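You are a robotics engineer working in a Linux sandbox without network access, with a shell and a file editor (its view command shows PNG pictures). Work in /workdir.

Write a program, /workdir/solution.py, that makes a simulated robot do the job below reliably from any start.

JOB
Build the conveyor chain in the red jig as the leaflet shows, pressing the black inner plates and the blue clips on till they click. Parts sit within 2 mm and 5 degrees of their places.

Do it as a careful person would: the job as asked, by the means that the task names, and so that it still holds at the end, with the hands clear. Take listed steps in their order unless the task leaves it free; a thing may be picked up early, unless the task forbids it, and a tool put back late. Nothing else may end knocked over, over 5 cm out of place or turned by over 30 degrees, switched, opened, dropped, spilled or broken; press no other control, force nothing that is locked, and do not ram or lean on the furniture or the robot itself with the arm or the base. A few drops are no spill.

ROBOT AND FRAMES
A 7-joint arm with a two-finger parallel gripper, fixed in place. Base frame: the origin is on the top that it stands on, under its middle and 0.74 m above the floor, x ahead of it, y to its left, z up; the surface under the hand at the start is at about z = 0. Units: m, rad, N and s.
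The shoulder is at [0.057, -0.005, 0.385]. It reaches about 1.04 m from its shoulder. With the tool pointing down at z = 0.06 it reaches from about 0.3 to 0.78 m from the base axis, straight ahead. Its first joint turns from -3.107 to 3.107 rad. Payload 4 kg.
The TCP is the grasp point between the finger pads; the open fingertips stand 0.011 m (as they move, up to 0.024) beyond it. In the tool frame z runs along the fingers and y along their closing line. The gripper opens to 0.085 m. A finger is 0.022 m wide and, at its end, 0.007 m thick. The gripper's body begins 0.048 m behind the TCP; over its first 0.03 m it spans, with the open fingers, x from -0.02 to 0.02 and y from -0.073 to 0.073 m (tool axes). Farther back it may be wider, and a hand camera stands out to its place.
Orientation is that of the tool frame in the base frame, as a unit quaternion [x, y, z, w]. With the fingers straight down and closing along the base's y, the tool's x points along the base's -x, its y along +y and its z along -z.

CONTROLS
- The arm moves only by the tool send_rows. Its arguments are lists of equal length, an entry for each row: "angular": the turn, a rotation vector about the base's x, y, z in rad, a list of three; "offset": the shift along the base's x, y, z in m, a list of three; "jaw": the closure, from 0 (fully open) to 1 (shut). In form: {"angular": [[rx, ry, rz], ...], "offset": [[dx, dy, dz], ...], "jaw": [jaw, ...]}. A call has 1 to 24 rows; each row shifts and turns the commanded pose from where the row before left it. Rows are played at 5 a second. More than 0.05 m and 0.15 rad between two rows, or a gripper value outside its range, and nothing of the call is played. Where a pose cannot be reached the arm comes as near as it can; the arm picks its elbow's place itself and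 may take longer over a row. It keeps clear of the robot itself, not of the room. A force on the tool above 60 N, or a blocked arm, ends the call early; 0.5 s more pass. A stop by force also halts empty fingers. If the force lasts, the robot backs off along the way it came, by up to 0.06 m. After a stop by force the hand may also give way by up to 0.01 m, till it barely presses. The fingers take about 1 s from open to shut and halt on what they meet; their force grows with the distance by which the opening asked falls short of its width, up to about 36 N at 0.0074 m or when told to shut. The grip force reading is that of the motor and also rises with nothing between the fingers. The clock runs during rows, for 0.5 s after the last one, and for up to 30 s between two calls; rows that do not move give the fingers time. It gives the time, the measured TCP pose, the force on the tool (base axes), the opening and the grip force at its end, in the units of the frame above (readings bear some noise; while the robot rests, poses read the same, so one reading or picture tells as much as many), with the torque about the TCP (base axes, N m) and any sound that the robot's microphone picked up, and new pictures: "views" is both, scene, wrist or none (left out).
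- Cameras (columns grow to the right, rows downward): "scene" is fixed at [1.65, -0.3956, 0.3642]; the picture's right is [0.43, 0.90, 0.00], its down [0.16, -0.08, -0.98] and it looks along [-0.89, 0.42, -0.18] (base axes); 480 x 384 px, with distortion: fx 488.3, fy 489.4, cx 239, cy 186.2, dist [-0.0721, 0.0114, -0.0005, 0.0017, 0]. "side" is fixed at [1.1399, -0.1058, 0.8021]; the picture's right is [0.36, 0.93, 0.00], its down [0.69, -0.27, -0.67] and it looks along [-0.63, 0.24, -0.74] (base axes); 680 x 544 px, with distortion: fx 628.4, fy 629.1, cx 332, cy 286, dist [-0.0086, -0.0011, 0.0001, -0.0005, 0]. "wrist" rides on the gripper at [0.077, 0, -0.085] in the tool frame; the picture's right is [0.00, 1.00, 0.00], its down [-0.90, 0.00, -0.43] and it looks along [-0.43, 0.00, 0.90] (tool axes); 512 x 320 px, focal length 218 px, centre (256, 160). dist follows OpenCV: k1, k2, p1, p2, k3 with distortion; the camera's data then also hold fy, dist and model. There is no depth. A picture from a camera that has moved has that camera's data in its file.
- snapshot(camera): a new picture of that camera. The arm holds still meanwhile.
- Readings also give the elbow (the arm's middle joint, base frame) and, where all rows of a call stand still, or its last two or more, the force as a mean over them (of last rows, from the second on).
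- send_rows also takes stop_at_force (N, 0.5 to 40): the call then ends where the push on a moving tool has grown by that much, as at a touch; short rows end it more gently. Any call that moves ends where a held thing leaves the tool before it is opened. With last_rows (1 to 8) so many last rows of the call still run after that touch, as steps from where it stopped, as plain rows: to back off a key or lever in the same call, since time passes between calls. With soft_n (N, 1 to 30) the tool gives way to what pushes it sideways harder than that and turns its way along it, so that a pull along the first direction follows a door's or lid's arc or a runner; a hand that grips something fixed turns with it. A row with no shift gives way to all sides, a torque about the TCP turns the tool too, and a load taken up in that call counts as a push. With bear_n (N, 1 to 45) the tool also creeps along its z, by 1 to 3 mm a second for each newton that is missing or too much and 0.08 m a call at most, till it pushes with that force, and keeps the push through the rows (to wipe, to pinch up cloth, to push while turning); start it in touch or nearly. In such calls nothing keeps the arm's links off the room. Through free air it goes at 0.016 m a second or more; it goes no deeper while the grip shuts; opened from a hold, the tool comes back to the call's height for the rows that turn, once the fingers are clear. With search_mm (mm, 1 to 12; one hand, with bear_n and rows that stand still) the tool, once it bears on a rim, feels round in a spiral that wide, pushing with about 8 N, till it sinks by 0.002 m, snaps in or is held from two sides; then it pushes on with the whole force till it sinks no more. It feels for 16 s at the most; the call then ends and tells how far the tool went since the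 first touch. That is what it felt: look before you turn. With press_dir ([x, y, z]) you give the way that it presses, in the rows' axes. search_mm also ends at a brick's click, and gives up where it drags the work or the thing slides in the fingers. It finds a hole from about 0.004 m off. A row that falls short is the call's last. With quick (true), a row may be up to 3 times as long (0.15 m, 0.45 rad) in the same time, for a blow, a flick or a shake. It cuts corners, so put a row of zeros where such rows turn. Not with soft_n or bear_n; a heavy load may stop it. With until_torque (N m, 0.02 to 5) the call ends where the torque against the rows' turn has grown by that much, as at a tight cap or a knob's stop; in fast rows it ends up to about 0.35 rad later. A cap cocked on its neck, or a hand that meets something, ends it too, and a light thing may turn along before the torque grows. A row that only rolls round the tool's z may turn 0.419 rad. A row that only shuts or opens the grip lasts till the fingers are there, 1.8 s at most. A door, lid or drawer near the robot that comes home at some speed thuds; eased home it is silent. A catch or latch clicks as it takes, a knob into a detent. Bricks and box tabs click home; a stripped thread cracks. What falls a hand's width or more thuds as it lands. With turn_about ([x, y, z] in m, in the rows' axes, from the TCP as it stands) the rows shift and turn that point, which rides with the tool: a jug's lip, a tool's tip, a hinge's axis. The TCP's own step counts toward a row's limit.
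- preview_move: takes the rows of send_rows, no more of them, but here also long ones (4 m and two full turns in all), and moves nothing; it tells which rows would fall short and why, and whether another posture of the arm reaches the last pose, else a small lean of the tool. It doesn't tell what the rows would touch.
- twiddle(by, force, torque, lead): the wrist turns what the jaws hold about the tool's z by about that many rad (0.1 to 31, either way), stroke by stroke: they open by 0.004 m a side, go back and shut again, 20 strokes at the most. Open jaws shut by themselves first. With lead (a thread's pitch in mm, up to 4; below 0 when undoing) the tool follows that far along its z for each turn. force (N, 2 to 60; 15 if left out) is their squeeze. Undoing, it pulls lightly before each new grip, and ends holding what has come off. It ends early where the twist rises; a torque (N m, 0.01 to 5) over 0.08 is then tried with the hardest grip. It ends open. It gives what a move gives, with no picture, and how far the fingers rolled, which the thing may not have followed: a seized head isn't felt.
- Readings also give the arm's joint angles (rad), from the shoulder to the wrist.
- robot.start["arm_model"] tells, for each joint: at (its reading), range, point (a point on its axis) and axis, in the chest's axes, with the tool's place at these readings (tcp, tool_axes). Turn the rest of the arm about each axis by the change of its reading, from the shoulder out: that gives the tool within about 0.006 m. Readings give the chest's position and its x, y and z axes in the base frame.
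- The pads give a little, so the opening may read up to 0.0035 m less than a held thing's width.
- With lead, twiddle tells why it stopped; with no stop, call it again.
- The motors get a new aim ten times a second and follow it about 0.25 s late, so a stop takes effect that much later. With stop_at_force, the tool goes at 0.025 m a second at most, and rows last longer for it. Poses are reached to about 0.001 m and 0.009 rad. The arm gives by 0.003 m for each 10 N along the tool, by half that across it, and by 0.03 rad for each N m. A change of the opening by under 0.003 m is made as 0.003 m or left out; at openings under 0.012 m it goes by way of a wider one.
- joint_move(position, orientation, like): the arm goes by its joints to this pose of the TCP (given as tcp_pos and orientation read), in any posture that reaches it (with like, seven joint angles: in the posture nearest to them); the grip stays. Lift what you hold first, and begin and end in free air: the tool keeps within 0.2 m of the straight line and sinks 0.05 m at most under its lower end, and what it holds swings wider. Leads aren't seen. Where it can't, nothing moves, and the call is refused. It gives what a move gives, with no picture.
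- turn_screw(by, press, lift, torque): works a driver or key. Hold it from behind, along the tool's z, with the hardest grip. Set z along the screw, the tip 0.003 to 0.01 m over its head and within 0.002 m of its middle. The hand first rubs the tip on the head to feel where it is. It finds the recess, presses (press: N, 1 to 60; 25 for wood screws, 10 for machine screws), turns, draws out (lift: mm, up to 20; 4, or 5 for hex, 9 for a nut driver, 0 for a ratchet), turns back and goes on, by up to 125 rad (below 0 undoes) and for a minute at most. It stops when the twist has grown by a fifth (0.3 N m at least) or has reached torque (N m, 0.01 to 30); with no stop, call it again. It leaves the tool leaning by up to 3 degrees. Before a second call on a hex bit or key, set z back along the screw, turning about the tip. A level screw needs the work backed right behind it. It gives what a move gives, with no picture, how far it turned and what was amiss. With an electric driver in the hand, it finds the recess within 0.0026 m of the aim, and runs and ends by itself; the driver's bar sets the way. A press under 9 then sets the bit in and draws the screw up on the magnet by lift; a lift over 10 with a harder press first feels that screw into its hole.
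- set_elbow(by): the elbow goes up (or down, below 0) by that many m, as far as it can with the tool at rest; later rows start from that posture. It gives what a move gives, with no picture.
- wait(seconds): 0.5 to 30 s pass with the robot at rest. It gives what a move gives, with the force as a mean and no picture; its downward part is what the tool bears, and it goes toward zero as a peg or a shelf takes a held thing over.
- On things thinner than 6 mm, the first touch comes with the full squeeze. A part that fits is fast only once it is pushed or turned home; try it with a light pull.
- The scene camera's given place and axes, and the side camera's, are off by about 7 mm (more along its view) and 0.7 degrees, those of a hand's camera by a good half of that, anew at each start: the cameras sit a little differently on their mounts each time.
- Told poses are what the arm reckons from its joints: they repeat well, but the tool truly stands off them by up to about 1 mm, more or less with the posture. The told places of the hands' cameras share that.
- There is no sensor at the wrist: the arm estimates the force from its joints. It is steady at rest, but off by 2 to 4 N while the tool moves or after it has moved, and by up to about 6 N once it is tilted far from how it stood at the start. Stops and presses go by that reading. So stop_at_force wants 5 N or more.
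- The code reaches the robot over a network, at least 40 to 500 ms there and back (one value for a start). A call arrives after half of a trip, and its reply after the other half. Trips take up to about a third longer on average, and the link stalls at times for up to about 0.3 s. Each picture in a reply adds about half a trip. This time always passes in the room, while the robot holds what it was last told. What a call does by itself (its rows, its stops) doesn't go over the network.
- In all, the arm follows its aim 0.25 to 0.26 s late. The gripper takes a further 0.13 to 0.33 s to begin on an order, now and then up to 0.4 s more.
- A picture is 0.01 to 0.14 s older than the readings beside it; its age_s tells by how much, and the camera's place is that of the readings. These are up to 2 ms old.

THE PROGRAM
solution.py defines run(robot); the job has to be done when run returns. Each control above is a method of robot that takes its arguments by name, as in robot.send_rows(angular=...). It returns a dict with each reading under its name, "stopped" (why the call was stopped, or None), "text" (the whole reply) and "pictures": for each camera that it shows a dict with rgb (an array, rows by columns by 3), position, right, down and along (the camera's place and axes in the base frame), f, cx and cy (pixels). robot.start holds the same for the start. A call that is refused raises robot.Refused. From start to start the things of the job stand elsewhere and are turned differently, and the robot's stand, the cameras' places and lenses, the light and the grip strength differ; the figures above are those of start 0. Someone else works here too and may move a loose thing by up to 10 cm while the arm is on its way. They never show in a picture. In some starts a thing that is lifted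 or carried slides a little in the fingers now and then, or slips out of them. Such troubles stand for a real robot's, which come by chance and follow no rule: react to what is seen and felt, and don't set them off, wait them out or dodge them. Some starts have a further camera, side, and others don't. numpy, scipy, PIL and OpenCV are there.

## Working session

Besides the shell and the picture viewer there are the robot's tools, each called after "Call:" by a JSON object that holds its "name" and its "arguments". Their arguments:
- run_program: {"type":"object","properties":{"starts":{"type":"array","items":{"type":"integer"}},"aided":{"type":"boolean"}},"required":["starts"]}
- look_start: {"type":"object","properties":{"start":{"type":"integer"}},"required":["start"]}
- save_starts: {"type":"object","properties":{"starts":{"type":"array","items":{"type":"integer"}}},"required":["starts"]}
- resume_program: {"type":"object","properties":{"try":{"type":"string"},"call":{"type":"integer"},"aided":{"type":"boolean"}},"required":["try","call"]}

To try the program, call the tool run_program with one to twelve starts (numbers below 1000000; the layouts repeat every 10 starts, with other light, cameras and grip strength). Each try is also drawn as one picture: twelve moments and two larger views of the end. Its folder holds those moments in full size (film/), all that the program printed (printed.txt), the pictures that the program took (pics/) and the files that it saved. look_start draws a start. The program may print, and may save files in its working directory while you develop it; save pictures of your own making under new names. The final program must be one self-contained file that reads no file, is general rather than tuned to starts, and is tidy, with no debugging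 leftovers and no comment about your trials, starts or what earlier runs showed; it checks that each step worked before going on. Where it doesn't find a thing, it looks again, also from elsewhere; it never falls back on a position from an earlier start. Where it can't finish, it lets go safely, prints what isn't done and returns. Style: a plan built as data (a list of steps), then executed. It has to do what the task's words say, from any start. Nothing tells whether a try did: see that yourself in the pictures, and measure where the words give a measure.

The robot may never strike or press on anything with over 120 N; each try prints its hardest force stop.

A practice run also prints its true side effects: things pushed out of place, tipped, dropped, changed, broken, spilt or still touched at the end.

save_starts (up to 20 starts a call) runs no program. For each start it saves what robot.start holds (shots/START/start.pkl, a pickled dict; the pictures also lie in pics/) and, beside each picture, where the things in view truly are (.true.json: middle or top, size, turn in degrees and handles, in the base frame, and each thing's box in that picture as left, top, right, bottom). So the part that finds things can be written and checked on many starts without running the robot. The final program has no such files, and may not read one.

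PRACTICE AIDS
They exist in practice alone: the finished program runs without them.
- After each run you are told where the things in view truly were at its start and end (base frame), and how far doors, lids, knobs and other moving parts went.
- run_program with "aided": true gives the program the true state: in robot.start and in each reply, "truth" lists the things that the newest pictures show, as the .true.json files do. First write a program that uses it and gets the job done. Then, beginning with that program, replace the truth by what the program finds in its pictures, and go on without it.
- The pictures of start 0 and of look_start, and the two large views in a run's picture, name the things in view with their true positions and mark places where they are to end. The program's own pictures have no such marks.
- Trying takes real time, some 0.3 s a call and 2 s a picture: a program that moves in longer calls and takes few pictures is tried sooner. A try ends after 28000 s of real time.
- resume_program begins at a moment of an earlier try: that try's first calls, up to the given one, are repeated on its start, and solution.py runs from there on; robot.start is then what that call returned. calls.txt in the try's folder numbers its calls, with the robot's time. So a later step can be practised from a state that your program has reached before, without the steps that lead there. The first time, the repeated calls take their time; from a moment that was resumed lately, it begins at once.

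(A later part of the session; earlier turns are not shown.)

```bash
cd /workdir && cat src/a_geometry.py src/b_arm.py
```

```text
"""Builds the conveyor chain in the red jig.

The wrist camera surveys the bench and is calibrated on the empty jig. The plan is a list of
steps, one for each part and each press. A part is found, gripped, measured in the fingers
against the jig, let down by touch and checked in a picture; a press has to be heard to snap.

Poses are 4 x 4 matrices in the base frame; lengths are in m, angles in rad, forces in N.
"""
from collections import namedtuple
from contextlib import suppress
from dataclasses import dataclass
from itertools import product

import cv2
import numpy as np
from scipy.optimize import least_squares
from scipy.spatial.transform import Rotation

inv = np.linalg.inv


class Failure(Exception):
    """An action did not have the effect that it should have."""


# ---------------------------------------------------------------------------- frames

def shift(x=0.0, y=0.0, z=0.0):
    x, y, z = np.broadcast_arrays(x, y, z)
    pose = np.tile(np.eye(4), x.shape + (1, 1))
    pose[..., :3, 3] = np.stack([x, y, z], -1)
    return pose


def turn(axis, angle):
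    i, j = {"x": (1, 2), "y": (2, 0), "z": (0, 1)}[axis]
    pose = np.tile(np.eye(4), np.shape(angle) + (1, 1))
    pose[..., i, i] = pose[..., j, j] = np.cos(angle)
    pose[..., j, i] = np.sin(angle)
    pose[..., i, j] = -np.sin(angle)
    return pose


def flat(x, y, yaw, z=0.0):
    """The pose of something that lies level."""
    return shift(x, y, z) @ turn("z", yaw)


def hand(yaw, pitch):
    """Fingers down, the camera on the side that yaw points to; pitch swings the fingers that way."""
    return turn("z", yaw) @ turn("x", np.pi) @ turn("y", pitch)


def nudge(step):
    """The pose made of three shifts and a rotation vector."""
    pose = shift(*step[:3])
    pose[:3, :3] = Rotation.from_rotvec(step[3:6]).as_matrix()
    return pose


def offset(pose):
    """The inverse of nudge."""
    return np.r_[pose[:3, 3], Rotation.from_matrix(pose[:3, :3]).as_rotvec()]


def carry(pose, points):
    """Points given in the frame of a pose (or of each of many), in the frame around it."""
    return points @ np.swapaxes(pose[..., :3, :3], -1, -2) + pose[..., None, :3, 3]


def place_of(pose):
    return pose[..., :3, 3]


def yaw_of(pose):
    return np.arctan2(-pose[..., 0, 1], pose[..., 1, 1])


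def apart(a, b):
    """The level distance between two poses."""
    return np.linalg.norm(a[..., :2, 3] - b[..., :2, 3], axis=-1)


def wrap(angle, period=2 * np.pi):
    return (angle + period / 2) % period - period / 2


def ramp(value, zero, one):
    return np.clip((value - zero) / (one - zero), 0.0, 1.0)


def grid(*axes):
    """All combinations of the values on the axes, as one flat array for each axis."""
    return [a.ravel() for a in np.meshgrid(*axes, indexing="ij")]


class Box:
    """An obstacle, given by its extent along the axes of a pose."""

    def __init__(self, x, y, z, pose=np.eye(4)):
        low, high = np.array([x, y, z], float).T
        self.half = (high - low) / 2
        middle = pose @ shift(*(high + low) / 2)
        self.into = inv(middle)
        self.top = middle[2, 3] + np.abs(middle[2, :3]) @ self.half

    def distance(self, points):
        beyond = np.abs(points @ self.into[:3, :3].T + self.into[:3, 3]) - self.half
        return np.linalg.norm(np.maximum(beyond, 0), axis=-1)

    def hides(self, eye, points):
        """Whether the lines from the eye to the points run through the box."""
        start = self.into[:3, :3] @ eye + self.into[:3, 3]
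        along = (points - eye) @ self.into[:3, :3].T + 1e-12
        a, b = (-self.half - start) / along, (self.half - start) / along
        return np.maximum(np.minimum(a, b).max(-1), 0) < np.minimum(np.maximum(a, b).min(-1), 1)


# ---------------------------------------------------------------------------- the robot

SHOULDER = np.array([0.06, 0.0, 0.385])
UPPER_ARM, FOREARM, WRIST_TO_TCP = 0.4208, 0.3143, 0.3095
JOINT_LOW = np.array([-3.05, -2.19, -3.05, 0.04, -3.05, -2.04, -3.05])
JOINT_HIGH = np.array([1.8, 2.19, 3.05, 2.53, 3.05, 2.04, 3.05])    # the post bounds the first
OPEN = 0.0852
GIVE = 0.0005                                               # how far the arm yields for each newton
LENS = np.array([0.077, 0.0, -0.0855])                      # the camera in the tool frame
GAZE = np.array([-0.3, 0.0, 0.954])                         # its line of sight past the fingers
STAND = [
    Box((-0.085, 0.123), (-0.133, 0.213), (0.07, 0.10)),    # the shelf that bears the arm
    Box((-0.10, 0.10), (-0.10, 0.10), (0.0, 0.07)),         # its foot
    Box((0.01, 0.11), (-0.05, 0.05), (0.10, 0.44)),         # the arm's first link
    Box((-0.09, -0.015), (0.135, 0.205), (0.10, 1.2)),      # the post on the shelf
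]


def fingertip(gap):
    """How far the fingertips stand beyond the TCP at an opening."""
    return np.sqrt(0.05715 ** 2 - (gap / 2 - 0.0057) ** 2) - 0.033


def hand_balls(gap):
    """The fingers and the rest of the hand, each as balls (x, y, z, radius) in the tool frame."""
    tip, half = fingertip(gap), gap / 2
    fingers, body = [], []
    for side, x in product((-1, 1), (-0.007, 0.0, 0.007)):
        fingers += [(x, side * (half + r), tip - back, r)
                    for back, r in ((0.004, 0.004), (0.012, 0.004), (0.021, 0.005), (0.033, 0.008))]
    for side in (-1, 1):
        body += [(0, side * (half + 0.012), tip - 0.054, 0.019),
                 (0, side * (0.044 + 0.094 * gap), -0.07, 0.022), (0, side * 0.02, -0.07, 0.022),
                 (0.078, side * 0.014, -0.095, 0.022), (0.06, side * 0.022, -0.15, 0.028),
                 (-0.036, side * 0.012, -0.09, 0.024), (-0.036, side * 0.012, -0.115, 0.024)]
    body += [(0.045, 0, -0.10, 0.022)] + [(0, 0, -z, 0.048) for z in np.arange(0.12, 0.33, 0.04)]
    return np.array(fingers), np.array(body)


def clearance(poses, balls, boxes):
    """For each pose of the tool, the least distance between the balls and the boxes."""
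    centres = carry(poses, balls[:, :3])
    return np.min([(box.distance(centres) - balls[:, 3]).min(-1) for box in boxes], axis=0)


def strain(joints):
    """Grows as the joints come near their limits, and is endless beyond them."""
    room = np.minimum(joints - JOINT_LOW, JOINT_HIGH - joints)
    wanted = np.array([0.3, 0.3, 0.3, 0.35, 1.2, 0.4, 1.2])
    cost = (np.maximum(1 - room / wanted, 0) ** 2).sum(-1) * 4
    return np.where((room > 0.07).all(-1), cost, np.inf)


def postures(poses):
    """For each pose of the tool, the easiest joint angles and their cost (endless out of reach)."""
    swivel, flip = grid(np.linspace(-0.6, 0.6, 7), (1.0, -1.0))
    poses = poses[..., None, :, :]
    reach = place_of(poses) - WRIST_TO_TCP * poses[..., :3, 2] - SHOULDER
    span = np.linalg.norm(reach, axis=-1, keepdims=True)
    out = reach / span
    up = np.array([0, 0, 1.0]) - out * out[..., 2:]
    up /= np.linalg.norm(up, axis=-1, keepdims=True)
    ahead = np.clip((span ** 2 + UPPER_ARM ** 2 - FOREARM ** 2) / (2 * span), -UPPER_ARM, UPPER_ARM)
    aside = np.cos(swivel)[:, None] * up + np.sin(swivel)[:, None] * np.cross(up, out)
    elbow = ahead * out + np.sqrt(UPPER_ARM ** 2 - ahead ** 2) * aside
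    q1 = np.arctan2(elbow[..., 1], elbow[..., 0])
    q2 = np.arccos(np.clip(elbow[..., 2] / UPPER_ARM, -1, 1))
    frame = turn("z", q1) @ turn("y", q2)
    forearm = np.einsum("...ji,...j->...i", frame[..., :3, :3], reach - elbow)
    q3 = -np.arctan2(forearm[..., 1], forearm[..., 0])
    q4 = np.arctan2(np.hypot(forearm[..., 0], forearm[..., 1]), forearm[..., 2])
    frame = frame @ turn("z", -q3) @ turn("y", q4)
    wrist = np.swapaxes(frame, -1, -2) @ poses @ turn("z", np.pi)
    q5 = -np.arctan2(flip * wrist[..., 1, 2], flip * wrist[..., 0, 2])
    q6 = flip * np.arccos(np.clip(wrist[..., 2, 2], -1, 1))
    q7 = -np.arctan2(flip * wrist[..., 2, 1], -flip * wrist[..., 2, 0])
    joints = np.stack([q1, q2, q3, q4, q5, q6, q7], -1)
    cost = strain(joints) + swivel ** 2 + 0.1 * q5 ** 2 + 0.05 * q7 ** 2
    best = cost.argmin(-1)[..., None]
    return np.take_along_axis(joints, best[..., None], -2)[..., 0, :], cost.min(-1)


def bearing(poses):
    """The direction in which poses lie from the shoulder."""
    return np.arctan2(poses[..., 1, 3] - SHOULDER[1], poses[..., 0, 3] - SHOULDER[0])


def heading(poses):
    """The yaw of the hand, within half a turn of its bearing so that the wrist never winds up."""
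    return bearing(poses) + wrap(yaw_of(poses @ turn("x", np.pi)) - bearing(poses))


def line(start, end, step=0.03):
    """Poses along a straight move, a row apart."""
    first, last = heading(start), heading(end)
    leans = turn("z", -first) @ start, turn("z", -last) @ end
    tilt = Rotation.from_matrix(leans[1][:3, :3] @ leans[0][:3, :3].T).as_rotvec()
    way = place_of(end) - place_of(start)
    count = max(1, np.linalg.norm(way) / step, np.hypot(last - first, np.linalg.norm(tilt)) / 0.12)
    share = np.linspace(0, 1, int(np.ceil(count)) + 1)[1:]
    poses = turn("z", first + share * (last - first))
    poses[:, :3, :3] @= Rotation.from_rotvec(share[:, None] * tilt).as_matrix() @ leans[0][:3, :3]
    poses[:, :3, 3] = place_of(start) + share[:, None] * way
    return poses


def lines(corners):
    return np.concatenate([line(a, b) for a, b in zip(corners, corners[1:])])


class Arm:
    """Sends poses to the robot as rows, and keeps track of the pose that it has been told."""

    def __init__(self, robot):
        self.robot = robot
        self.reply = robot.start
        self.aim = self.pose
        self.opening = OPEN
        self.snaps = 0

    @property
    def pose(self):
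        pose = shift(*self.reply["tcp_pos"])
        pose[:3, :3] = Rotation.from_quat(self.reply["orientation"]).as_matrix()
        return pose

    @property
    def gap(self):
        return self.reply["finger_gap"]

    @property
    def joints(self):
        return np.array(self.reply["joint angles"])

    def rows(self, poses):
        before = np.concatenate([self.aim[None], poses[:-1]])
        turns = Rotation.from_matrix(poses[:, :3, :3] @ np.swapaxes(before[:, :3, :3], 1, 2))
        return dict(angular=turns.as_rotvec().round(6).tolist(),
                    offset=(place_of(poses) - place_of(before)).round(6).tolist(),
                    jaw=[float(ramp(self.opening, OPEN, 0.0002))] * len(poses))

    def send(self, poses, **options):
        try:
            self.reply = self.robot.send_rows(**self.rows(poses), **options)
        except self.robot.Refused as refusal:
            raise Failure(f"a move was refused: {refusal}") from refusal
        self.aim = self.pose if self.reply["stopped"] else poses[-1]
        self.snaps += "snap" in str(self.reply.get("heard"))

    def follow(self, poses, rest=1):
        """Moves through free air. Anything that ends the move early is a failure."""
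        poses = np.concatenate([poses] + [poses[-1:]] * rest)
        for first in range(0, len(poses), 24):
            self.send(poses[first:first + 24])
            miss = offset(inv(self.aim) @ self.pose)
            if self.reply["stopped"] or np.abs(miss[:3]).max() > 0.008 or np.abs(miss[3:]).max() > 0.05:
                self.aim = self.pose
                raise Failure(self.reply["stopped"] or "the arm fell short of its aim")
        scatter = np.array([0.0005] * 3 + [0.003] * 3)      # what goes beyond this is drift of the aim
        self.aim = self.aim @ nudge(miss - np.clip(miss / 2, -scatter, scatter))

    def move(self, pose, rest=1):
        self.follow(line(self.aim, pose), rest)

    def picture(self):
        """Comes to rest, and gives a picture of the wrist camera that goes with the readings."""
        self.send(self.aim[None], views="wrist")
        return self.reply["pictures"]["wrist"]

    def feel(self, pose, force):
        """Moves straight toward a pose until the tool touches something. Tells whether it did."""
        start, way = self.aim, place_of(pose) - place_of(self.aim)
        length = np.linalg.norm(way)
        self.send(line(start, pose, max(0.003, length / 23)), stop_at_force=force)
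        if self.reply["stopped"]:
            self.aim = shift(*way * (way @ (place_of(self.pose) - place_of(start))) / length ** 2) @ start
        return bool(self.reply["stopped"])

    def feel_round(self, force, radius):
        """Bears down and feels round in a spiral for a hole."""
        self.send(np.array([self.aim] * 2), bear_n=force, search_mm=1000 * radius, press_dir=[0, 0, -1])
        if not self.reply["stopped"]:
            self.aim = shift(z=-force * GIVE) @ self.pose

    def set_fingers(self, opening):
        self.opening = min(opening, OPEN)
        self.send(np.array([self.aim] * 3))

    def swing(self, pose, joints=None):
        """Goes to a pose by the joints: to the given ones, or else to the easiest."""
        with suppress(self.robot.Refused):
            self.reply = self.robot.joint_move(
                position=place_of(pose).tolist(),
                orientation=Rotation.from_matrix(pose[:3, :3]).as_quat().tolist(),
                like=(postures(pose)[0] if joints is None else joints).tolist())
            self.aim = self.pose if self.reply["stopped"] else pose

    def ease(self, tolerance):
        """Brings a drifted elbow back to its easiest place, in steps so small that the tool stays put."""
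        now, easiest = self.joints, postures(self.aim)[0]
        if abs(easiest[2] - now[2]) > tolerance and easiest[5] * now[5] > 0.02:
            for joints in np.linspace(now, easiest, int(np.abs(easiest - now).max() / 0.3) + 2)[1:]:
                self.swing(self.aim, joints)

    def travel(self, path):
        """Follows a long path. Near the post, the elbow is kept from drifting toward it."""
        near_post = postures(path)[0][:, 0].max() > 1.2
        for piece in np.array_split(path, len(path) // 6 + 1 if near_post else 1):
            self.ease(0.2 if near_post else 0.6)
            self.follow(piece, rest=2)
```

```bash
cd /workdir && cat src/c_vision.py
```

```text
# ---------------------------------------------------------------------------- pictures

ALWAYS, FACING, AVERTED = 0, 1, -1


def camera_pose(picture):
    axes = np.stack([picture["right"], picture["down"], picture["along"]], 1)
    pose = shift(*picture["position"])
    pose[:3, :3] = Rotation.from_matrix(axes).as_matrix()
    return pose


def sample(image, pixels):
    """The values of an image at sub-pixel places; zero outside of it."""
    places = np.clip(pixels, -5, 5000).reshape(-1, 2).astype(np.float32)
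    padded = np.resize(places, (len(places) // 1024 + 1, 1024, 2))
    values = cv2.remap(image, padded, None, cv2.INTER_LINEAR).reshape((-1,) + image.shape[2:])
    return values[:len(places)].reshape(pixels.shape[:-1] + image.shape[2:])


class View:
    """A picture of the wrist camera, with its colours judged against the green of the table."""

    def __init__(self, picture, tool, gap, green=None):
        self.told = self.pose = camera_pose(picture)
        self.tool, self.gap = tool, gap
        self.focal = picture["f"]
        self.centre = np.array([picture["cx"], picture["cy"]]) - 0.5
        smooth = cv2.GaussianBlur(picture["rgb"].astype(np.float32), (0, 0), 0.6)
        logs = np.log(smooth + 6)
        tones = np.dstack([logs.mean(2), logs[..., 0] - logs[..., 1], logs[..., 2] - logs[..., 1]])
        lit = tones[tones[..., 0] > 3.7]
        if green is None:
            green = np.median(lit[lit[:, 1] < np.percentile(lit[:, 1], 20)], axis=0)
        table = lit[(np.abs(lit - green)[:, 1:] < 0.07).all(1)]
        self.green = np.median(table, axis=0) if len(table) > 5000 else green
        self.image = picture["rgb"].astype(np.float32) / np.exp(self.green[0])
        self.colours = self.classify(*np.moveaxis(tones - self.green, 2, 0), ramp(smooth[..., 1], 225, 245))
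        self.clear = np.ones(tones.shape[:2], np.float32)

    @staticmethod
    def classify(light, red, blue, glare):
        table = ramp(np.hypot(red, blue), 0.16, 0.09)
        weight = cv2.GaussianBlur(table, (0, 0), 12) + 0.01
        light = light - cv2.GaussianBlur(table * light, (0, 0), 12) / weight
        grey = (1 - table) * ramp(red, 0.48, 0.38) * ramp(blue, -0.16, -0.08) * ramp(blue, 0.5, 0.35)
        warm = ramp(blue, -0.1, -0.2)
        yellow = warm * ramp(red + blue, 0.11, 0.04)
        wood = (warm - yellow) * ramp(red, 0.75, 0.62)
        return dict(table=table, other=1 - table, ground=np.maximum(table, wood), wood=wood, grey=grey,
                    black=grey * ramp(light, 0.3, 0.15), white=grey * ramp(light, 0.05, 0.3),
                    dim=ramp(light, 0.4, 0.1), yellow=np.maximum(yellow, glare), blue=ramp(blue, 0.3, 0.45),
                    red=ramp(red, 0.5, 0.75) * ramp(blue, -0.3, -0.15))

    @property
    def eye(self):
        return place_of(self.pose)

    def pixels(self, points):
        """Where points of the camera's own frame show."""
        return self.centre + self.focal * points[..., :2] / np.maximum(points[..., 2:], 1e-3)

    def rays(self, pixels):
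        return np.c_[(pixels - self.centre) / self.focal, np.ones(len(pixels))] @ self.pose[:3, :3].T

    def on_level(self, pixels, z):
        """The points at a height that show at these pixels."""
        rays = self.rays(pixels)
        return self.eye + rays * (self.eye[2] - z) / np.maximum(-rays[:, 2:], 1e-3)

    def screen(self, boxes, margin=0.004):
        """Marks what the boxes and the hand itself hide."""
        tip, boxes = fingertip(self.gap) + margin, list(boxes)
        boxes.append(Box((-0.02, 0.018), (-0.08, 0.08), (-0.07, -0.05), self.tool))
        for side in (self.tool, self.tool @ turn("z", np.pi)):
            inner, wide = self.gap / 2 - margin, 0.011 + margin
            boxes.append(Box((-wide, wide), (inner, inner + 0.014 + 2 * margin), (-0.05, tip), side))
            boxes.append(Box((-0.02, 0.02), (inner + 0.008, 0.08), (-0.05, tip - 0.044), side))
        height, width = self.clear.shape
        rows, columns = grid(np.arange(0.5, height, 2), np.arange(0.5, width, 2))
        ends = self.on_level(np.c_[columns, rows], 0.0)
        hidden = np.any([box.hides(self.eye, ends) for box in boxes], axis=0)
        self.clear = cv2.resize(np.float32(~hidden).reshape(height // 2, -1), (width, height))

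    def sees(self, points):
        return sample(self.clear, self.pixels(carry(inv(self.pose), points))) > 0.99


def match(views, pattern, poses):
    """How well a pattern of (colour, points) is met at each pose, and how much of it is in sight."""
    score, sight = 1.0, 1.0
    for colour, points in pattern:
        found, seen = 0.0, 0.0
        for view in views:
            pixels = view.pixels(carry(np.float32(inv(view.pose) @ poses), np.float32(points)))
            clear = sample(view.clear, pixels)
            found = found + (sample(view.colours[colour], pixels) * clear).mean(-1)
            seen = seen + clear.mean(-1)
        score, sight = score * found / (seen + 0.02), np.minimum(sight, seen)
    return score, sight


def best_match(views, pattern, poses, step, rounds=3):
    """The best of some level poses, improved in ever finer steps (m, rad), and its score."""
    if not len(poses):
        return None, 0.0
    for scale in 0.5 ** np.arange(rounds + 1):
        score, sight = match(views, pattern, poses)
        score = score * ramp(sight, 0.3, 0.7)
        best = poses[score.argmax()]
        around = (-1, -0.5, 0, 0.5, 1)
        x, y, yaw = grid(around, around, around)
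        poses = best @ flat(x * step[0] * scale, y * step[0] * scale, yaw * step[1] * scale)
    return best, score.max()


def likeness(views, skin, hull, poses):
    """How well a body explains the pictures at each pose, whichever way up that has it.

    skin has, for each colour, rows of a point and its normal (zero: shows from all sides). Just
    outside of the hull's points, the first colour is expected to end.
    """
    found, seen, around = 0.0, 0.0, 0.0
    directions = circle(1.0, count=16)[:, :2]
    for view in views:
        frames = np.float32(inv(view.pose) @ poses)
        distance = np.linalg.norm(place_of(frames), axis=1, keepdims=True)
        to_eye = -np.einsum("nij,ni->nj", frames[:, :3, :3], place_of(frames)) / distance
        for colour, rows in skin:
            pixels = view.pixels(carry(frames, np.float32(rows[:, :3])))
            facing = np.where(rows[:, 3:].any(1), ramp(to_eye @ rows[:, 3:].T, 0.1, 0.6), 1.0)
            weight = facing * sample(view.clear, pixels)
            found = found + (weight * sample(view.colours[colour], pixels)).sum(1)
            seen = seen + (0.9 * weight + 0.1 * facing).sum(1)
        pixels = view.pixels(carry(frames, np.float32(hull)))
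        pixels = np.take_along_axis(pixels, (pixels @ directions.T).argmax(1)[..., None], 1)
        pixels = pixels + directions * 0.0015 * view.focal / distance[..., None]
        around = around + sample(view.colours[skin[0][0]] * view.clear, pixels).mean(1) / len(views)
    return (found / seen) ** 2 * (1 - around)


def distinct(poses, scores, count):
    """The best poses that differ in their places or in their upward axes."""
    poses = poses[np.argsort(-scores)]
    marks = np.c_[place_of(poses) / 0.015, poses[:, :3, 2]].round() + 0.0
    return poses[np.sort(np.unique(marks, axis=0, return_index=True)[1])[:count]]


def climb(merit, poses, spread, rounds=10):
    """Improves each of some poses by ever smaller random steps."""
    random = np.random.default_rng(0)
    for scale in np.geomspace(1, 0.15, rounds):
        steps = random.normal(size=(30, 6)) * spread * scale
        tries = poses[:, None] @ np.array([np.eye(4)] + [nudge(step) for step in steps])
        scores = merit(tries.reshape(-1, 4, 4)).reshape(len(poses), -1)
        poses = tries[np.arange(len(poses)), scores.argmax(1)]
    return poses


def spots(view, colour, z, spacing):
    """Poses on the table, about a spacing apart, over which a picture has a colour at a height."""
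    rows, columns = np.nonzero(view.colours[colour] * view.clear > 0.5)
    points = view.on_level(np.c_[columns, rows], z)
    points = points[np.linalg.norm(points - view.eye, axis=1) < 2.2 * view.eye[2]]
    cells = np.unique(np.round(points[:, 0] / spacing) + 1j * np.round(points[:, 1] / spacing))
    return shift(cells.real * spacing, cells.imag * spacing)


def edge_offsets(image, pixels, normals, window):
    """How far along its normal the nearest clear edge lies from each pixel, and its strength."""
    steps = np.arange(-2 * window - 1, 2 * window + 1.1, 0.5)
    across = pixels[:, None] + steps[:, None] * normals[:, None]
    along = normals[:, None, ::-1] * (1, -1)
    profile = np.atleast_3d(np.mean([sample(image, across + k * along) for k in (-0.8, 0, 0.8)], axis=0))
    slope = np.linalg.norm(profile[:, 3:] + profile[:, 2:-1] - profile[:, 1:-2] - profile[:, :-3], axis=2) / 2
    steps = steps[2:-3] + 0.25
    left, middle, right = slope[:, :-2], slope[:, 1:-1], slope[:, 2:]
    merit = ((middle >= left) & (middle > right)) * np.sqrt(middle) * np.exp(-0.5 * (steps / window) ** 2)
    at = np.arange(len(pixels)), merit.argmax(1)
    between = 0.25 * (left[at] - right[at]) / np.minimum(left[at] - 2 * middle[at] + right[at], -1e-6)
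    return steps[at[1]] + np.clip(between, -0.5, 0.5), middle[at] * (merit[at] > 0)


def edge_misses(view, edges, poses, window, colour):
    """For each point of a model that shows at poses[0]: how far it lies from an edge of the picture,
    how far the other poses take it that way, and how clear that edge is."""
    frames, normals = inv(view.pose) @ poses, np.c_[edges[:, 3:5], np.zeros(len(edges))]
    to_eye = place_of(inv(frames[0])) - edges[:, :3]
    pixels = view.pixels(carry(frames, edges[:, :3]))
    ahead = view.pixels(carry(frames[0], edges[:, :3] + 1e-4 * np.cross((0, 0, 1), normals)))
    shown = ((to_eye * normals).sum(1) * to_eye[:, 2] * edges[:, 5] >= 0) & (sample(view.clear, pixels[0]) > 0.99)
    pixels, across = pixels[:, shown], (ahead - pixels[0])[shown, ::-1] * (1, -1)
    across /= np.linalg.norm(across, axis=1, keepdims=True) + 1e-12
    miss, strength = edge_offsets(view.image if colour is None else view.colours[colour], pixels[0], across, window)
    return miss, ((pixels[1:] - pixels[0]) * across).sum(2).T, ramp(strength, 0.03, 0.15)


def fit_edges(views, edges, pose, spread, windows=(3, 2, 1.5, 1, 1), colour=None, first=None):
    """Fits a model's edges to some pictures, or to the patches of one colour in them.

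    edges has a row (x, y, z, normal x, normal y, when it shows) for each point of a rim. The pose
    is expected to be right within a spread (three shifts, three turns); the fit begins at first,
    if given. Returns the fitted pose and the share of its points that lie on an edge.
    """
    spread = np.maximum(spread, 1e-6)
    state = np.zeros(6) if first is None else offset(inv(pose) @ first) / spread
    for window in windows:
        poses = pose @ np.array([nudge((state + 0.01 * e) * spread) for e in np.eye(7, 6, -1)])
        miss, moves, trust = map(np.concatenate, zip(*[edge_misses(v, edges, poses, window, colour) for v in views]))
        if len(miss) < 8:
            return pose, 0.0
        slopes, change = moves / 0.01, np.zeros(6)
        for slack in (2.0, 1.0, 0.6, 0.4, 0.4):
            weight = trust / (1 + ((slopes @ change - miss) / (slack * window)) ** 2) / (0.8 * window) ** 2
            change = np.linalg.solve(slopes.T @ (weight[:, None] * slopes) + np.eye(6),
                                     slopes.T @ (weight * miss) - state)
        state = state + change
    on_edge = (np.abs(slopes @ change - miss) < 0.8) * trust
    return pose @ nudge(state * spread), on_edge.sum() / (len(on_edge) + 5 * len(views))


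def calibrate(views, fits, points):
    """From a level thing as fitted in pictures from many sides: its pose, and the camera's true
    pose in its told frame."""
    start = flat(*place_of(fits[0])[:2], yaw_of(fits[0]))
    spread = np.r_[0.01, 0.01, 0.05, 0.0003, [0.004] * 3, [0.008] * 3, [0.0004] * 3 * len(views)]
    shown = [points[view.sees(carry(fit, points))] for view, fit in zip(views, fits)]
    found = [view.pixels(carry(inv(view.pose) @ fit, p)) for view, fit, p in zip(views, fits, shown)]

    def misses(state):
        x = state * spread
        poses = [inv(view.told @ nudge(x[4:10])) @ shift(*slack) @ start @ flat(*x[:4])
                 for view, slack in zip(views, x[10:].reshape(-1, 3))]
        return np.concatenate([state] + [(view.pixels(carry(pose, p)) - pixels).ravel() / 1.5
                                         for view, pose, p, pixels in zip(views, poses, shown, found)])

    x = least_squares(misses, np.zeros(len(spread)), diff_step=1e-3).x * spread
    return start @ flat(*x[:4]), nudge(x[4:10])
```

```bash
cd /workdir && cat src/d_things.py
```

```text
# ---------------------------------------------------------------------------- the things

def circle(radius, x=0.0, count=20):
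    """An outline as rows of (x, y, normal x, normal y)."""
    angle = (np.arange(count) + 0.5) * 2 * np.pi / count
    normal = np.c_[np.cos(angle), np.sin(angle)]
    return np.c_[radius * normal + (x, 0), normal]


def rectangle(long, wide, x=0.0, step=0.004):
    sides = []
    for sign in (-1, 1):
        sides += [(x + a, sign * wide, 0, sign) for a in np.arange(0.003 - long, long - 0.002, step)]
        sides += [(x + sign * long, a, sign, 0) for a in np.arange(0.003 - wide, wide - 0.002, step / 2)]
    return np.array(sides)


def stadium(radius, count=28):
    ends = circle(radius, count=count)
    ends[:, 0] += PITCH / 2 * np.sign(ends[:, 2])
    along = np.linspace(-0.022, 0.022, count // 3)
    return np.r_[ends, [(x, side * radius, 0, side) for x in along for side in (-1, 1)]]


def pair(radius, count=20):
    return np.r_[circle(radius, -PITCH / 2, count), circle(radius, PITCH / 2, count)]


def hollow(outline):
    return outline * (1, 1, -1, -1)


def at_height(outline, z):
    return np.c_[outline[:, :2], np.full(len(outline), z)]


def rim(outline, z, when=ALWAYS):
    return np.c_[at_height(outline, z), outline[:, 2:], np.full(len(outline), when)]


def wall(outline, low, high):
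    """The edges of an upright wall that stand out against what is behind it."""
    return np.r_[rim(outline, low, FACING), rim(outline, high, AVERTED)]


def patch(xs, ys, z):
    x, y = grid(xs, ys)
    return np.c_[x, y, np.full(len(x), z)]


PITCH = 0.05
JIG_TOP, STEEL_TOP, CHAIN_TOP = 0.012, 0.0168, 0.052
JIG_OUTLINE = wall(rectangle(0.155, 0.03), 0.0, JIG_TOP)
JIG_EDGES = np.r_[JIG_OUTLINE, rim(rectangle(0.1423, 0.022), STEEL_TOP, AVERTED)]
POCKET_EDGES = np.concatenate([rim(hollow(rectangle(0.0385, 0.0137, x)), STEEL_TOP, AVERTED)
                               for x in (-PITCH, PITCH)])
JIG_SOLIDS = (
    [((-0.155, 0.155), (-0.03, 0.03), (0, JIG_TOP))]
    + [((-0.1423, 0.1423), y, (0, STEEL_TOP)) for y in ((-0.022, -0.0137), (0.0137, 0.022))]
    + [(x, (-0.022, 0.022), (0, STEEL_TOP)) for x in ((-0.1423, -0.0885), (-0.0115, 0.0115), (0.0885, 0.1423))]
    + [((x - 0.004, x + 0.004), (-0.004, 0.004), (0, 0.029)) for x in (-0.125, 0.125)]
)
JIG_PATTERN = [
    ("red", at_height(rectangle(0.149, 0.0265, step=0.016), JIG_TOP)),
    ("red", patch((-0.08, -0.05, -0.02, 0.02, 0.05, 0.08), (-0.006, 0.006), JIG_TOP)),
    ("grey", patch((-0.135, -0.115, -0.097, 0.0, 0.097, 0.115, 0.135), (-0.012, 0.012), STEEL_TOP)),
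    ("table", at_height(rectangle(0.167, 0.042, step=0.025), 0.006)),
]

CARD_SLOPE = turn("x", np.radians(60))
CARD_PATTERN = [
    ("other", carry(CARD_SLOPE, patch(np.linspace(-0.2, 0.2, 9), (0.008, 0.06, 0.15), 0))),
    ("other", carry(CARD_SLOPE, patch((-0.2, 0.2), np.linspace(0.01, 0.15, 6), 0))),
    ("table", patch(np.linspace(-0.2, 0.2, 9), (-0.008,), 0)),
    ("table", carry(CARD_SLOPE, patch((-0.224, 0.224), np.linspace(0.01, 0.15, 6), 0))),
]

BOARD_HALF, BOARD_TOP, RAIL_TOP = 0.1, 0.006, 0.018
RAIL = (-0.0355, 0.0355), (-0.0085, 0.0085), (BOARD_TOP - RAIL_TOP, 0)     # as it lies under its plate
BOARD_PATTERN = [
    ("other", at_height(rectangle(0.094, 0.094, step=0.03), BOARD_TOP)),
    ("wood", patch(np.linspace(-0.085, 0.085, 6), np.linspace(-0.085, 0.085, 6), BOARD_TOP)),
    ("table", at_height(rectangle(0.107, 0.107, step=0.03), 0.003)),
]

# A grip: the place along the part, the turn of the closing line from across the part (None: any),
# the width between the pads, the height of the fingertips over the part's underside, and a cost.
Grip = namedtuple("Grip", "x closing width tips cost")
LENGTHWISE = np.pi / 2
BEVEL = 0.001


@dataclass(eq=False)
class Kind:
    """A kind of part. Its frame has x along it and z up from the middle of its underside."""
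    name: str
    long: float         # half of its length and width
    wide: float
    high: float
    seat: float         # the height of its underside in the jig, before any press
    play: float         # this near its seat, it is surely on its posts
    pattern: list       # its colours from above, its colours from all sides, and its edges
    skin: list
    edges: np.ndarray
    grips: list
    post: float = 0.0   # the radius of a link's two posts

    def surroundings(self, colour):
        """The pattern of the part standing free on something of a colour."""
        outline = circle(0.021, count=12) if self.long == self.wide else stadium(self.wide + 0.005, 12)
        return self.pattern + [(colour, at_height(outline, min(self.high / 2, 0.004)))]


def plate_face(radius, z):
    return np.r_[patch((-0.013, 0.0, 0.013), (-0.6 * radius, 0.0, 0.6 * radius), z),
                 patch((-PITCH / 2, PITCH / 2), (-0.8 * radius, 0.8 * radius), z),
                 patch((-PITCH / 2 - 0.8 * radius, PITCH / 2 + 0.8 * radius), (0.0,), z)]


def facing(points, normals=(0, 0, 0)):
    return np.c_[points, np.broadcast_to(normals, points.shape)]


def plate_skin(radius, z):
    return facing(np.r_[at_height(stadium(radius - 0.0015, 16), z), patch((-0.012, 0.0, 0.012), (-0.003, 0.003), z)])


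def link(name, colour, post, high, seat, play, edges):
    pattern = [(colour, plate_face(0.0125, 0.004)), ("other", at_height(pair(0.8 * post, 6), high))]
    posts = np.concatenate([at_height(pair(0.7 * post, 4), z) for z in (0.6 * high, high - 0.002)])
    skin = [(colour, plate_skin(0.0125, 0.002)), ("other", facing(posts))]
    grips = [Grip(0.0, LENGTHWISE, PITCH + 2 * post, 0.007, 0.0)]
    grips += [Grip(x, None, 2 * post, 0.007, 1.0) for x in (-PITCH / 2, PITCH / 2)]
    return Kind(name, 0.0375, 0.0125, high, seat, play, pattern, skin, edges, grips, post)


def roller(radius, high, seat, play):
    pattern = [("white", at_height(circle(0.0095, count=10), high)), ("dim", at_height(circle(0.003, count=5), high))]
    ring, bore, side = circle(0.0097, count=12), circle(0.004, count=6), circle(radius - 0.0007, count=14)
    ends = ((0.0, (0, 0, -1)), (high, (0, 0, 1)))
    skin = [("white", np.concatenate([facing(at_height(ring, z), normal) for z, normal in ends])),
            ("dim", np.concatenate([facing(at_height(bore, z), normal) for z, normal in ends])),
            ("grey", np.concatenate([facing(at_height(side, z), at_height(side[:, 2:], 0)) for z in (0.001, high - 0.001)]))]
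    edges = np.r_[wall(circle(radius, count=36), BEVEL, high - BEVEL / 2), rim(hollow(circle(0.0078, count=28)), high)]
    return Kind("roller", radius, radius, high, seat, play, pattern, skin, edges, [Grip(0.0, None, 2 * radius, 0.003, 0.0)])


def plate(name, colour, radius, hole, high, seat, play):
    edges = np.r_[wall(stadium(radius - 0.0001), BEVEL, high - BEVEL / 2), wall(hollow(pair(hole, 14)), BEVEL, high)]
    overhangs = PITCH / 2 + radius > RAIL[0][1]     # if not, the fingertips have to stay above the rail's ends
    grips = [Grip(0.0, 0.0, 2 * radius, -high, 0.0),
             Grip(0.0, LENGTHWISE, PITCH + 2 * radius, *((-0.0045, 8.0) if overhangs else (0.0003, 25.0)))]
    return Kind(name, PITCH / 2 + radius, radius, high, seat, play, [(colour, plate_face(radius, high))],
                [(colour, plate_skin(radius, high / 2))], edges, grips)


PIN_LINK = link("pin link", "yellow", 0.0045, 0.04, JIG_TOP, 0.002,
                np.r_[wall(stadium(0.0124), 0.0, 0.0035), rim(pair(0.0045, 12), 0.0385, AVERTED)])
BUSH_LINK = link("bush link", "black", 0.0075, 0.024, 0.016, 0.008,
                 np.r_[wall(stadium(0.0124), 0.0007, 0.0035), rim(pair(0.0073), 0.0238, AVERTED),
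                       rim(hollow(pair(0.0048, 14)), 0.024)])
ROLLER = roller(0.0115, 0.016, 0.02, 0.008)
INNER_PLATE = plate("inner plate", "black", 0.0125, 0.0076, 0.004, 0.0375, 0.0016)
OUTER_PLATE = plate("outer plate", "yellow", 0.0125, 0.0047, 0.004, 0.0403, 0.006)
CLIP = plate("clip", "blue", 0.0095, 0.0047, 0.002, 0.0467, 0.0016)
LOOSE_KINDS, BOARD_KINDS = (PIN_LINK, BUSH_LINK, ROLLER), (INNER_PLATE, OUTER_PLATE, CLIP)


@dataclass(eq=False)
class Part:
    kind: Kind
    pose: np.ndarray

    @property
    def level(self):
        return self.pose[2, 2] > 0.997

    @property
    def centre(self):
        return place_of(self.pose @ shift(z=self.kind.high / 2))

    @property
    def box(self):
        kind = self.kind
        return Box((-kind.long, kind.long), (-kind.wide, kind.wide), (0, kind.high), self.pose)

    @property
    def boxes(self):
        """Its shape more closely: a link is a plate and two posts."""
        kind, around = self.kind, (-self.kind.post, self.kind.post)
        if not kind.post:
            return [self.box]
        posts = [Box(around, around, (0, kind.high), self.pose @ shift(x)) for x in (-PITCH / 2, PITCH / 2)]
        return [Box((-kind.long, kind.long), (-kind.wide, kind.wide), (0, 0.004), self.pose)] + posts

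    @property
    def balls(self):
        outline = rectangle(self.kind.long - 0.002, self.kind.wide - 0.002, step=0.02)
        points = carry(self.pose, np.r_[at_height(outline, 0.002), at_height(outline, self.kind.high - 0.002)])
        return np.c_[points, np.full(len(points), 0.002)]


def spun(poses, yaws):
    return (poses[:, None] @ turn("z", yaws)).reshape(-1, 4, 4)


def find_jig(view):
    """The pose of the empty jig, or None."""
    poses = spots(view, "grey", STEEL_TOP, 0.008)
    poses = poses[match([view], [("red", at_height(circle(0.027), JIG_TOP))], poses)[0] > 0.15]
    pose, score = best_match([view], JIG_PATTERN, spun(poses, np.arange(0, np.pi, 0.06)), (0.008, 0.06))
    return pose if score > 0.2 else None


def fit_empty_jig(view, pose):
    """The jig's pose as one picture has it, even if the camera isn't yet calibrated; or None."""
    spread = (0.01, 0.01, 0.008, 0.012, 0.012, 0.03)
    rough, _ = fit_edges([view], JIG_OUTLINE, pose, spread, (12, 8, 5, 3), "table")
    pose, share = fit_edges([view], np.r_[JIG_EDGES, POCKET_EDGES], pose, spread, (2, 1.5, 1, 1), first=rough)
    return pose if share > 0.8 else None


def find_card(views, jig):
    """The pose of the lower edge of the leaflet, which stands beside the jig; or None."""
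    side, x, y, yaw = grid((0, np.pi), np.arange(-0.24, 0.25, 0.02), np.arange(0.13, 0.42, 0.015),
                           np.arange(-0.48, 0.5, 0.08))
    pose, score = best_match(views, CARD_PATTERN, jig @ turn("z", side) @ flat(x, y, yaw), (0.02, 0.08))
    return pose if score > 0.5 else None


def find_board(views):
    """The pose of the wooden board that the plates lie on, or None."""
    poses = np.concatenate([spots(view, "wood", BOARD_TOP, 0.01) for view in views])
    poses = poses[match(views, [("table", at_height(circle(0.15), 0))], poses)[0] > 0.4]
    pose, score = best_match(views, BOARD_PATTERN, spun(poses, np.arange(0, np.pi / 2, 0.08)), (0.01, 0.08))
    return pose if score > 0.35 else None


def find_parts(view, kind, z, ground, allowed):
    """The parts of a kind that a picture shows standing at a height, each with its merit."""
    pattern = kind.surroundings(ground)
    colour, face = pattern[0]
    poses = shift(z=z) @ spots(view, "other" if kind is ROLLER else colour, z + face[0, 2], 0.003)
    poses = poses[allowed(place_of(poses))]
    ring = [(ground, at_height(circle(kind.wide + 0.012, count=12), face[0, 2]))]
    poses = poses[match([view], ring, poses)[0] > 0.25]
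    poses = spun(poses, np.zeros(1) if kind is ROLLER else np.arange(0, np.pi, 0.2))
    score, sight = match([view], pattern, poses)
    likely = (score > 0.3) & (sight > 0.5)
    poses, score, found = poses[likely], score[likely], []
    while len(poses):
        rough, value = best_match([view], pattern, poses[[score.argmax()]], (0.003, 0.2), rounds=2)
        spread = (0.003, 0.003, 0.0005, 0, 0, 0.1 * (kind is not ROLLER))
        pose, share = fit_edges([view], kind.edges, rough, spread, (2, 1.5, 1, 1))
        if value > 0.42 and share > 0.45 and match([view], pattern, pose)[1] > 0.75:
            found.append((value * share * np.sqrt(kind.long), Part(kind, pose)))
        others = apart(poses, rough) > kind.long + 0.005
        others[score.argmax()] = False
        poses, score = poses[others], score[others]
    return found


def appraise(view, kind, pose, spread):
    """A part as a picture has it near the pose where it is expected, and how much of it is there."""
    pose, share = fit_edges([view], kind.edges, pose, np.multiply(spread, (1, 1, 1, 1, 1, kind is not ROLLER)))
    return Part(kind, pose), share * np.sqrt(match([view], kind.pattern[:1], pose)[0])


def find_fallen(views, kind, middle, reach, solids, likely=()):
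    """The ways in which a part may lie, within reach (x, y) of a pose and clear of some boxes, or at
    one of some likely poses: a list of (score, part), the best first."""
    colour, face = kind.skin[0][0], kind.skin[0][1][:, :3]
    origin = shift(z=-face[:, 2].mean())

    def free(points):
        return np.min([box.distance(points) for box in solids], axis=0) > 0

    def merit(poses):
        points = carry(poses, face[::3] + (0, 0, origin[2, 3])) + (0, 0, 0.002)
        sound = (free(points) * ramp(points[..., 2], -0.003, 0.002)).mean(1)
        return likeness(views, kind.skin, kind.edges[::3, :3], poses @ origin) * sound ** 3

    points = carry(middle, np.stack(grid(*[np.arange(-r, r, 0.004) for r in reach], np.arange(0.002, 0.06, 0.004)), 1))
    found, seen = 0.0, 0.0
    for view in views:
        pixels = view.pixels(carry(inv(view.pose), points))
        found, seen = found + sample(view.colours[colour] * view.clear, pixels), seen + sample(view.clear, pixels)
    points = points[found > np.maximum(0.6 * seen, 1.5)]
    points, poses = points[free(points)], np.reshape(likely, (-1, 4, 4))
    if len(points):
        random = np.random.default_rng(0)
        tries = shift(*random.choice(points, 60000).T)
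        tries[20000:, :3, :3] = Rotation.random(40000, 0).as_matrix()
        tries = tries @ turn("z", random.uniform(0, 2 * np.pi, len(tries)))
        score, sight = match(views, [(colour, face[::2])], tries @ origin)
        tries = tries[np.argsort(-score * ramp(sight, 0, 2))[:6000]]
        tries = climb(merit, distinct(tries, merit(tries), 80), np.array([0.004] * 3 + [0.3] * 3))
        poses = np.concatenate([poses, distinct(tries, merit(tries), 16) @ origin])
    fits = [fit_edges(views, kind.edges, pose, [0.002] * 3 + [0.1] * 3) for pose in poses]
    scored = [(share * merit(pose[None] @ inv(origin))[0] ** 0.3, settled(kind, pose)) for pose, share in fits]
    return sorted(scored, key=lambda entry: -entry[0])


def settled(kind, pose):
    """A part at a fitted pose: as upright as its symmetry allows, and level if it is nearly so."""
    middle = shift(z=kind.high / 2)
    pose = pose @ middle
    if pose[2, 2] < 0 and not kind.post:
        pose = pose @ turn("x", np.pi)
    if kind is ROLLER:
        pose = pose @ turn("z", np.arctan2(pose[2, 1], pose[2, 0]))
    if pose[2, 2] > 0.997:
        pose = flat(*place_of(pose)[:2], yaw_of(pose), pose[2, 3])
    return Part(kind, pose @ inv(middle))
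```

```bash
cd /workdir && cat src/e_bench.py
```

```text
# ---------------------------------------------------------------------------- the bench

TABLE = Box((-2, 2), (-2, 2), (-1, 0))
LITTER = Box((-2, 2), (-2, 2), (-1, 0.043))     # the table with whatever stands on it
BENCH_REACH = (0.58, 0.4)                       # how far along and across from the jig its parts may lie
CARRY_HEIGHT = 0.068                            # of the underside of a part that is on its way


def raised(pose, z):
    return shift(z=np.maximum(z - pose[..., 2, 3], 0.0)) @ pose


def lookout(toward):
    """A place high over the table, in the direction of a pose, where the arm can turn freely."""
    return flat(*SHOULDER[:2], bearing(toward)) @ shift(0.40, 0, 0.42)


class Bench:
    """What is known of the bench, and the moves through free air that build and use this knowledge."""

    def __init__(self, robot):
        self.arm = Arm(robot)
        self.mount = np.eye(4)      # the camera's true pose, from its told pose
        self.green = self.jig = self.board = None
        self.walls = [Box((-2, 2), (-2, 2), (0, 0.28))]     # until the leaflet is known: stay above it
        self.screens = list(STAND)
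        self.fixtures = []          # the boxes of the jig and of bare rails
        self.parts = []             # those that still lie about
        self.placed = []            # those in the jig
        self.held = None            # the part in the fingers, with its pose in the tool frame

    def jig_box(self, half_width=0.03):
        return Box((-0.155, 0.155), (-half_width, half_width), (0, CHAIN_TOP), self.jig)

    def board_box(self, top=BOARD_TOP):
        return Box((-BOARD_HALF, BOARD_HALF), (-BOARD_HALF, BOARD_HALF), (0, top), self.board)

    def beside_jig(self, along, across=0.0):
        return place_of(self.jig @ shift(along, across))

    def stock(self, kind):
        return [part for part in self.parts if part.kind is kind]

    def solids(self, but=None):
        """The boxes of all that stands on the table."""
        parts = [box for part in self.parts + self.placed if part is not but for box in part.boxes]
        return STAND + self.walls + [self.board_box()] + self.fixtures + parts

    def room(self, poses):
        """How far the hand and what it holds stay from everything, on a move through free air."""
        balls = list(hand_balls(self.arm.gap)) + ([self.held.balls] if self.held else [])
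        boxes = STAND + self.walls + [LITTER] + ([] if self.jig is None else [self.jig_box()])
        return clearance(poses, np.concatenate(balls), boxes)

    def route(self, goal):
        """The lowest free path to a pose, or None."""
        start = self.arm.aim
        margin = min(0.012, self.room(np.array([start, goal])).min() - 0.002)
        for z in (0.0, 0.11, 0.14, 0.18, 0.24, 0.32, 0.38):
            leave, arrive = raised(start, z), raised(goal, z)
            direct = line(leave, arrive)
            middle = direct[len(direct) // 2]
            for push in (0.0, 0.08, -0.08, 0.16):
                via = shift(push * np.cos(bearing(middle)), push * np.sin(bearing(middle))) @ middle
                path = lines([start, leave, via, arrive, goal])
                if self.room(path).min() > margin and np.isfinite(postures(path)[1]).all():
                    return path
        return None

    def go(self, poses, cost):
        """Goes to the cheapest of some poses that can be reached, and tells which it is."""
        for index in np.argsort(cost)[:min(12, np.isfinite(cost).sum())]:
            path = self.route(poses[index])
            if path is not None:
                self.arm.travel(path)
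                return index
        raise Failure("there is no free way for the hand")

    def go_to(self, pose):
        self.go(pose[None], np.zeros(1))

    def look(self):
        """A new picture from where the hand is."""
        view = View(self.arm.picture(), self.arm.pose, self.arm.gap, self.green)
        view.pose = view.told @ self.mount
        view.screen(self.screens)
        if self.green is None:
            self.green = view.green
        return view

    def look_at(self, point, distance, yaw=None, pitch=0.3, earlier=()):
        """Looks at a point, with the hand set about as asked, and not from where earlier views were taken."""
        yaw = bearing(shift(*point)) if yaw is None else yaw
        yaws, pitches = grid(yaw + np.linspace(-np.pi, np.pi, 17)[1:], pitch + np.linspace(-1.0, 0.8, 13))
        poses = shift(*point) @ hand(yaws, pitches) @ shift(*-LENS - distance * GAZE)
        joints, cost = postures(poses)
        cost += (yaws - yaw) ** 2 + 4 * (pitches - pitch) ** 2
        cost += 6 * ramp(joints[:, 5], 0.4, 0.0) + 6 * ramp(joints[:, 0], 1.3, 1.7)
        for view in earlier:
            cost += 8 * ramp(np.linalg.norm(carry(poses, LENS[None])[:, 0] - view.eye, axis=1), 0.14, 0.04)
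        self.go(poses, np.where(self.room(poses) > 0.015, cost, np.inf))
        return self.look()

    def look_round(self, place):
        """Pictures of a place from four sides."""
        views = []
        for yaw, pitch in ((-1.4, -0.25), (0, 0.85), (0, -0.25), (1.4, -0.25)):
            with suppress(Failure):
                views.append(self.look_at(place, 0.22, bearing(shift(*place)) + yaw, pitch, views))
                views[-1].screen(self.screens + [box for part in self.parts for box in part.boxes])
        return views

    def unwind(self):
        """If the wrist has turned inside out or the elbow has sunk, sets them right, high over the jig."""
        arm = self.arm
        if abs(arm.joints[4]) > 1.4 and arm.joints[5] < 0.1 or abs(arm.joints[2]) > 1.4:
            high = lookout(self.jig) @ hand(0, 0.3)
            for goal in (high, raised(arm.aim, 0.32)):
                with suppress(Failure):
                    if arm.aim[2, 3] < 0.3:
                        self.go_to(goal)
            if arm.aim[2, 3] > 0.15:
                arm.swing(high)

    def sight_jig(self):
        """Rises, turns the camera outward and looks round until it has the jig."""
        arm = self.arm
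        arm.move(raised(arm.aim, 0.40))
        high = lookout(arm.aim)
        arm.swing(high @ hand(0, 0.3))
        for yaw, pitch in ((0, 0.3), (0.8, 0.6), (-0.8, 0.6), (0, -0.2), (1.4, 0.5), (-1.4, 0.5)):
            arm.move(high @ hand(yaw, pitch), rest=2)
            jig = find_jig(self.look())
            if jig is not None:
                view = self.look_at(place_of(jig), 0.43)
                jig = find_jig(view)
            if jig is not None:
                self.jig = jig @ turn("z", np.pi * (np.cos(yaw_of(jig) - bearing(jig)) < 0))
                return view
        raise Failure("the jig is not to be seen")

    def calibrate_camera(self):
        """Looks closely at the empty jig from several sides, to learn its pose and the camera's."""
        self.walls = [Box((-1, 1), across, (0, 0.28), self.jig) for across in ((0.19, 1), (-1, -0.19))]
        views, fits = [], []
        for along, yaw, pitch in ((0, 1.57, 0.45), (0.06, 1.57, -0.1), (-0.06, 1.57, -0.1), (0, 0, 0.1),
                                  (-0.06, -1.57, -0.1), (0.06, -1.57, -0.1), (0, -1.57, 0.45)):
            view = self.look_at(self.beside_jig(along), 0.2, yaw_of(self.jig) + yaw, pitch)
            view.pose = view.told
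            fit = fit_empty_jig(view, self.jig)
            if fit is not None:
                views.append(view)
                fits.append(fit)
        if len(views) < 4:
            raise Failure("the jig could not be measured")
        self.jig, self.mount = calibrate(views, fits, np.r_[JIG_EDGES, POCKET_EDGES][::4, :3])

    def survey(self):
        """Finds the jig, the leaflet, the board and the parts."""
        views = [self.sight_jig()] + [self.look_at(self.beside_jig(along), 0.43) for along in (0.27, -0.27)]
        self.calibrate_camera()
        for view in views:
            view.pose = view.told @ self.mount
        elsewhere = [(0, 0.15), (0, -0.15), (0.4, 0), (-0.4, 0)]
        while (card := find_card(views, self.jig)) is None or (board := find_board(views)) is None:
            if not elsewhere:
                raise Failure("the leaflet or the board with the plates is not to be seen")
            views.append(self.look_at(self.beside_jig(*elsewhere.pop()), 0.48))
        leaflet = Box((-0.22, 0.22), (-0.005, 0.31), (-0.2, 0.005), card @ CARD_SLOPE)
        self.board = board
        self.walls = [leaflet, Box((-1, 1), (0.22, 1), (0, 0.6), card)]
        self.screens = STAND + [leaflet]
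        self.fixtures = [Box(*extent, self.jig) for extent in JIG_SOLIDS]
        for view in views:
            view.screen(self.screens)
            self.take_stock(view, PIN_LINK)

    def on_bench(self, points):
        near_jig = (np.abs(carry(inv(self.jig), points)[:, :2]) < BENCH_REACH).all(1)
        return near_jig & (self.jig_box().distance(points) > 0.005)

    def on_board(self, points):
        return self.board_box(top=0.1).distance(points) == 0

    def on_table(self, points):
        return self.on_bench(points) & ~self.on_board(points)

    def take_stock(self, view, wanted):
        """Enters the parts that a picture shows, and strikes out those that have gone from their places."""
        loose = LOOSE_KINDS if wanted in LOOSE_KINDS else BOARD_KINDS
        found = [f for kind in loose for f in find_parts(view, kind, 0.0, "table", self.on_table)]
        found += [f for kind in BOARD_KINDS for f in find_parts(view, kind, RAIL_TOP, "ground", self.on_board)]
        seen = []
        for _, part in sorted(found, key=lambda f: -f[0]):
            if not any(other.box.hides(view.eye, view.eye + 2 * (part.centre - view.eye)) for other in seen):
                seen.append(part)

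        def still_there(part):
            score, sight = match([view], part.kind.surroundings("ground"), part.pose)
            replaced = any(apart(part.pose, new.pose) < 0.02 for new in seen)
            return not replaced and (score > 0.15 or sight < 0.9)

        self.parts = [part for part in self.parts if still_there(part)] + seen
        return seen

    def track_down(self, kind, place, likely=()):
        """Looks all round a place for a part that may lie anyhow. Gives the part, or None."""
        for _ in range(2):
            views = self.look_round(place)
            found = find_fallen(views, kind, shift(*place[:2]), (0.13, 0.13), self.solids(), likely) if views else []
            score, part = next((entry for entry in found if not self.is_placed(entry[1])), (0.0, None))
            self.note("fallen", kind=kind.name, place=place, pose=None if part is None else part.pose, score=score, views=views, solids=self.solids(), likely=likely)
            if score < 0.28 or np.linalg.norm(part.centre - place) < 0.08:
                break
            place = part.centre
        return part if score > 0.42 else None

    def is_placed(self, part):
        return any(np.linalg.norm(part.centre - other.centre) < 0.0035 for other in self.placed)

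    def search(self, kind, last_place=None):
        """Looks over the bench, from one place after another, until it knows of a part of a kind."""
        places = [] if last_place is None else [last_place]
        places += [place_of(self.board)] * (kind in BOARD_KINDS)
        places += [self.beside_jig(along, across) for along in (0, 0.2, -0.2, 0.38, -0.38) for across in (-0.1, 0.1)]
        views = []
        while places and not self.stock(kind):
            with suppress(Failure):
                views.append(self.look_at(places.pop(0), 0.28))
                board = find_board(views[-1:])
                self.board = self.board if board is None else board
                self.take_stock(views[-1], kind)
        if views and not self.stock(kind):
            for view in views:
                view.screen(self.screens + [part.box for part in self.parts] + [self.jig_box()])
            places = [part.centre for _, part in find_fallen(views, kind, self.jig, BENCH_REACH, self.solids())[:3]]
            places += [self.beside_jig(along) for along in (-0.08, 0.08)]
        while places and not self.stock(kind):
            self.parts += filter(None, [self.track_down(kind, places.pop(0))])
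        if not self.stock(kind):
            raise Failure(f"no {kind.name} is to be seen")
```

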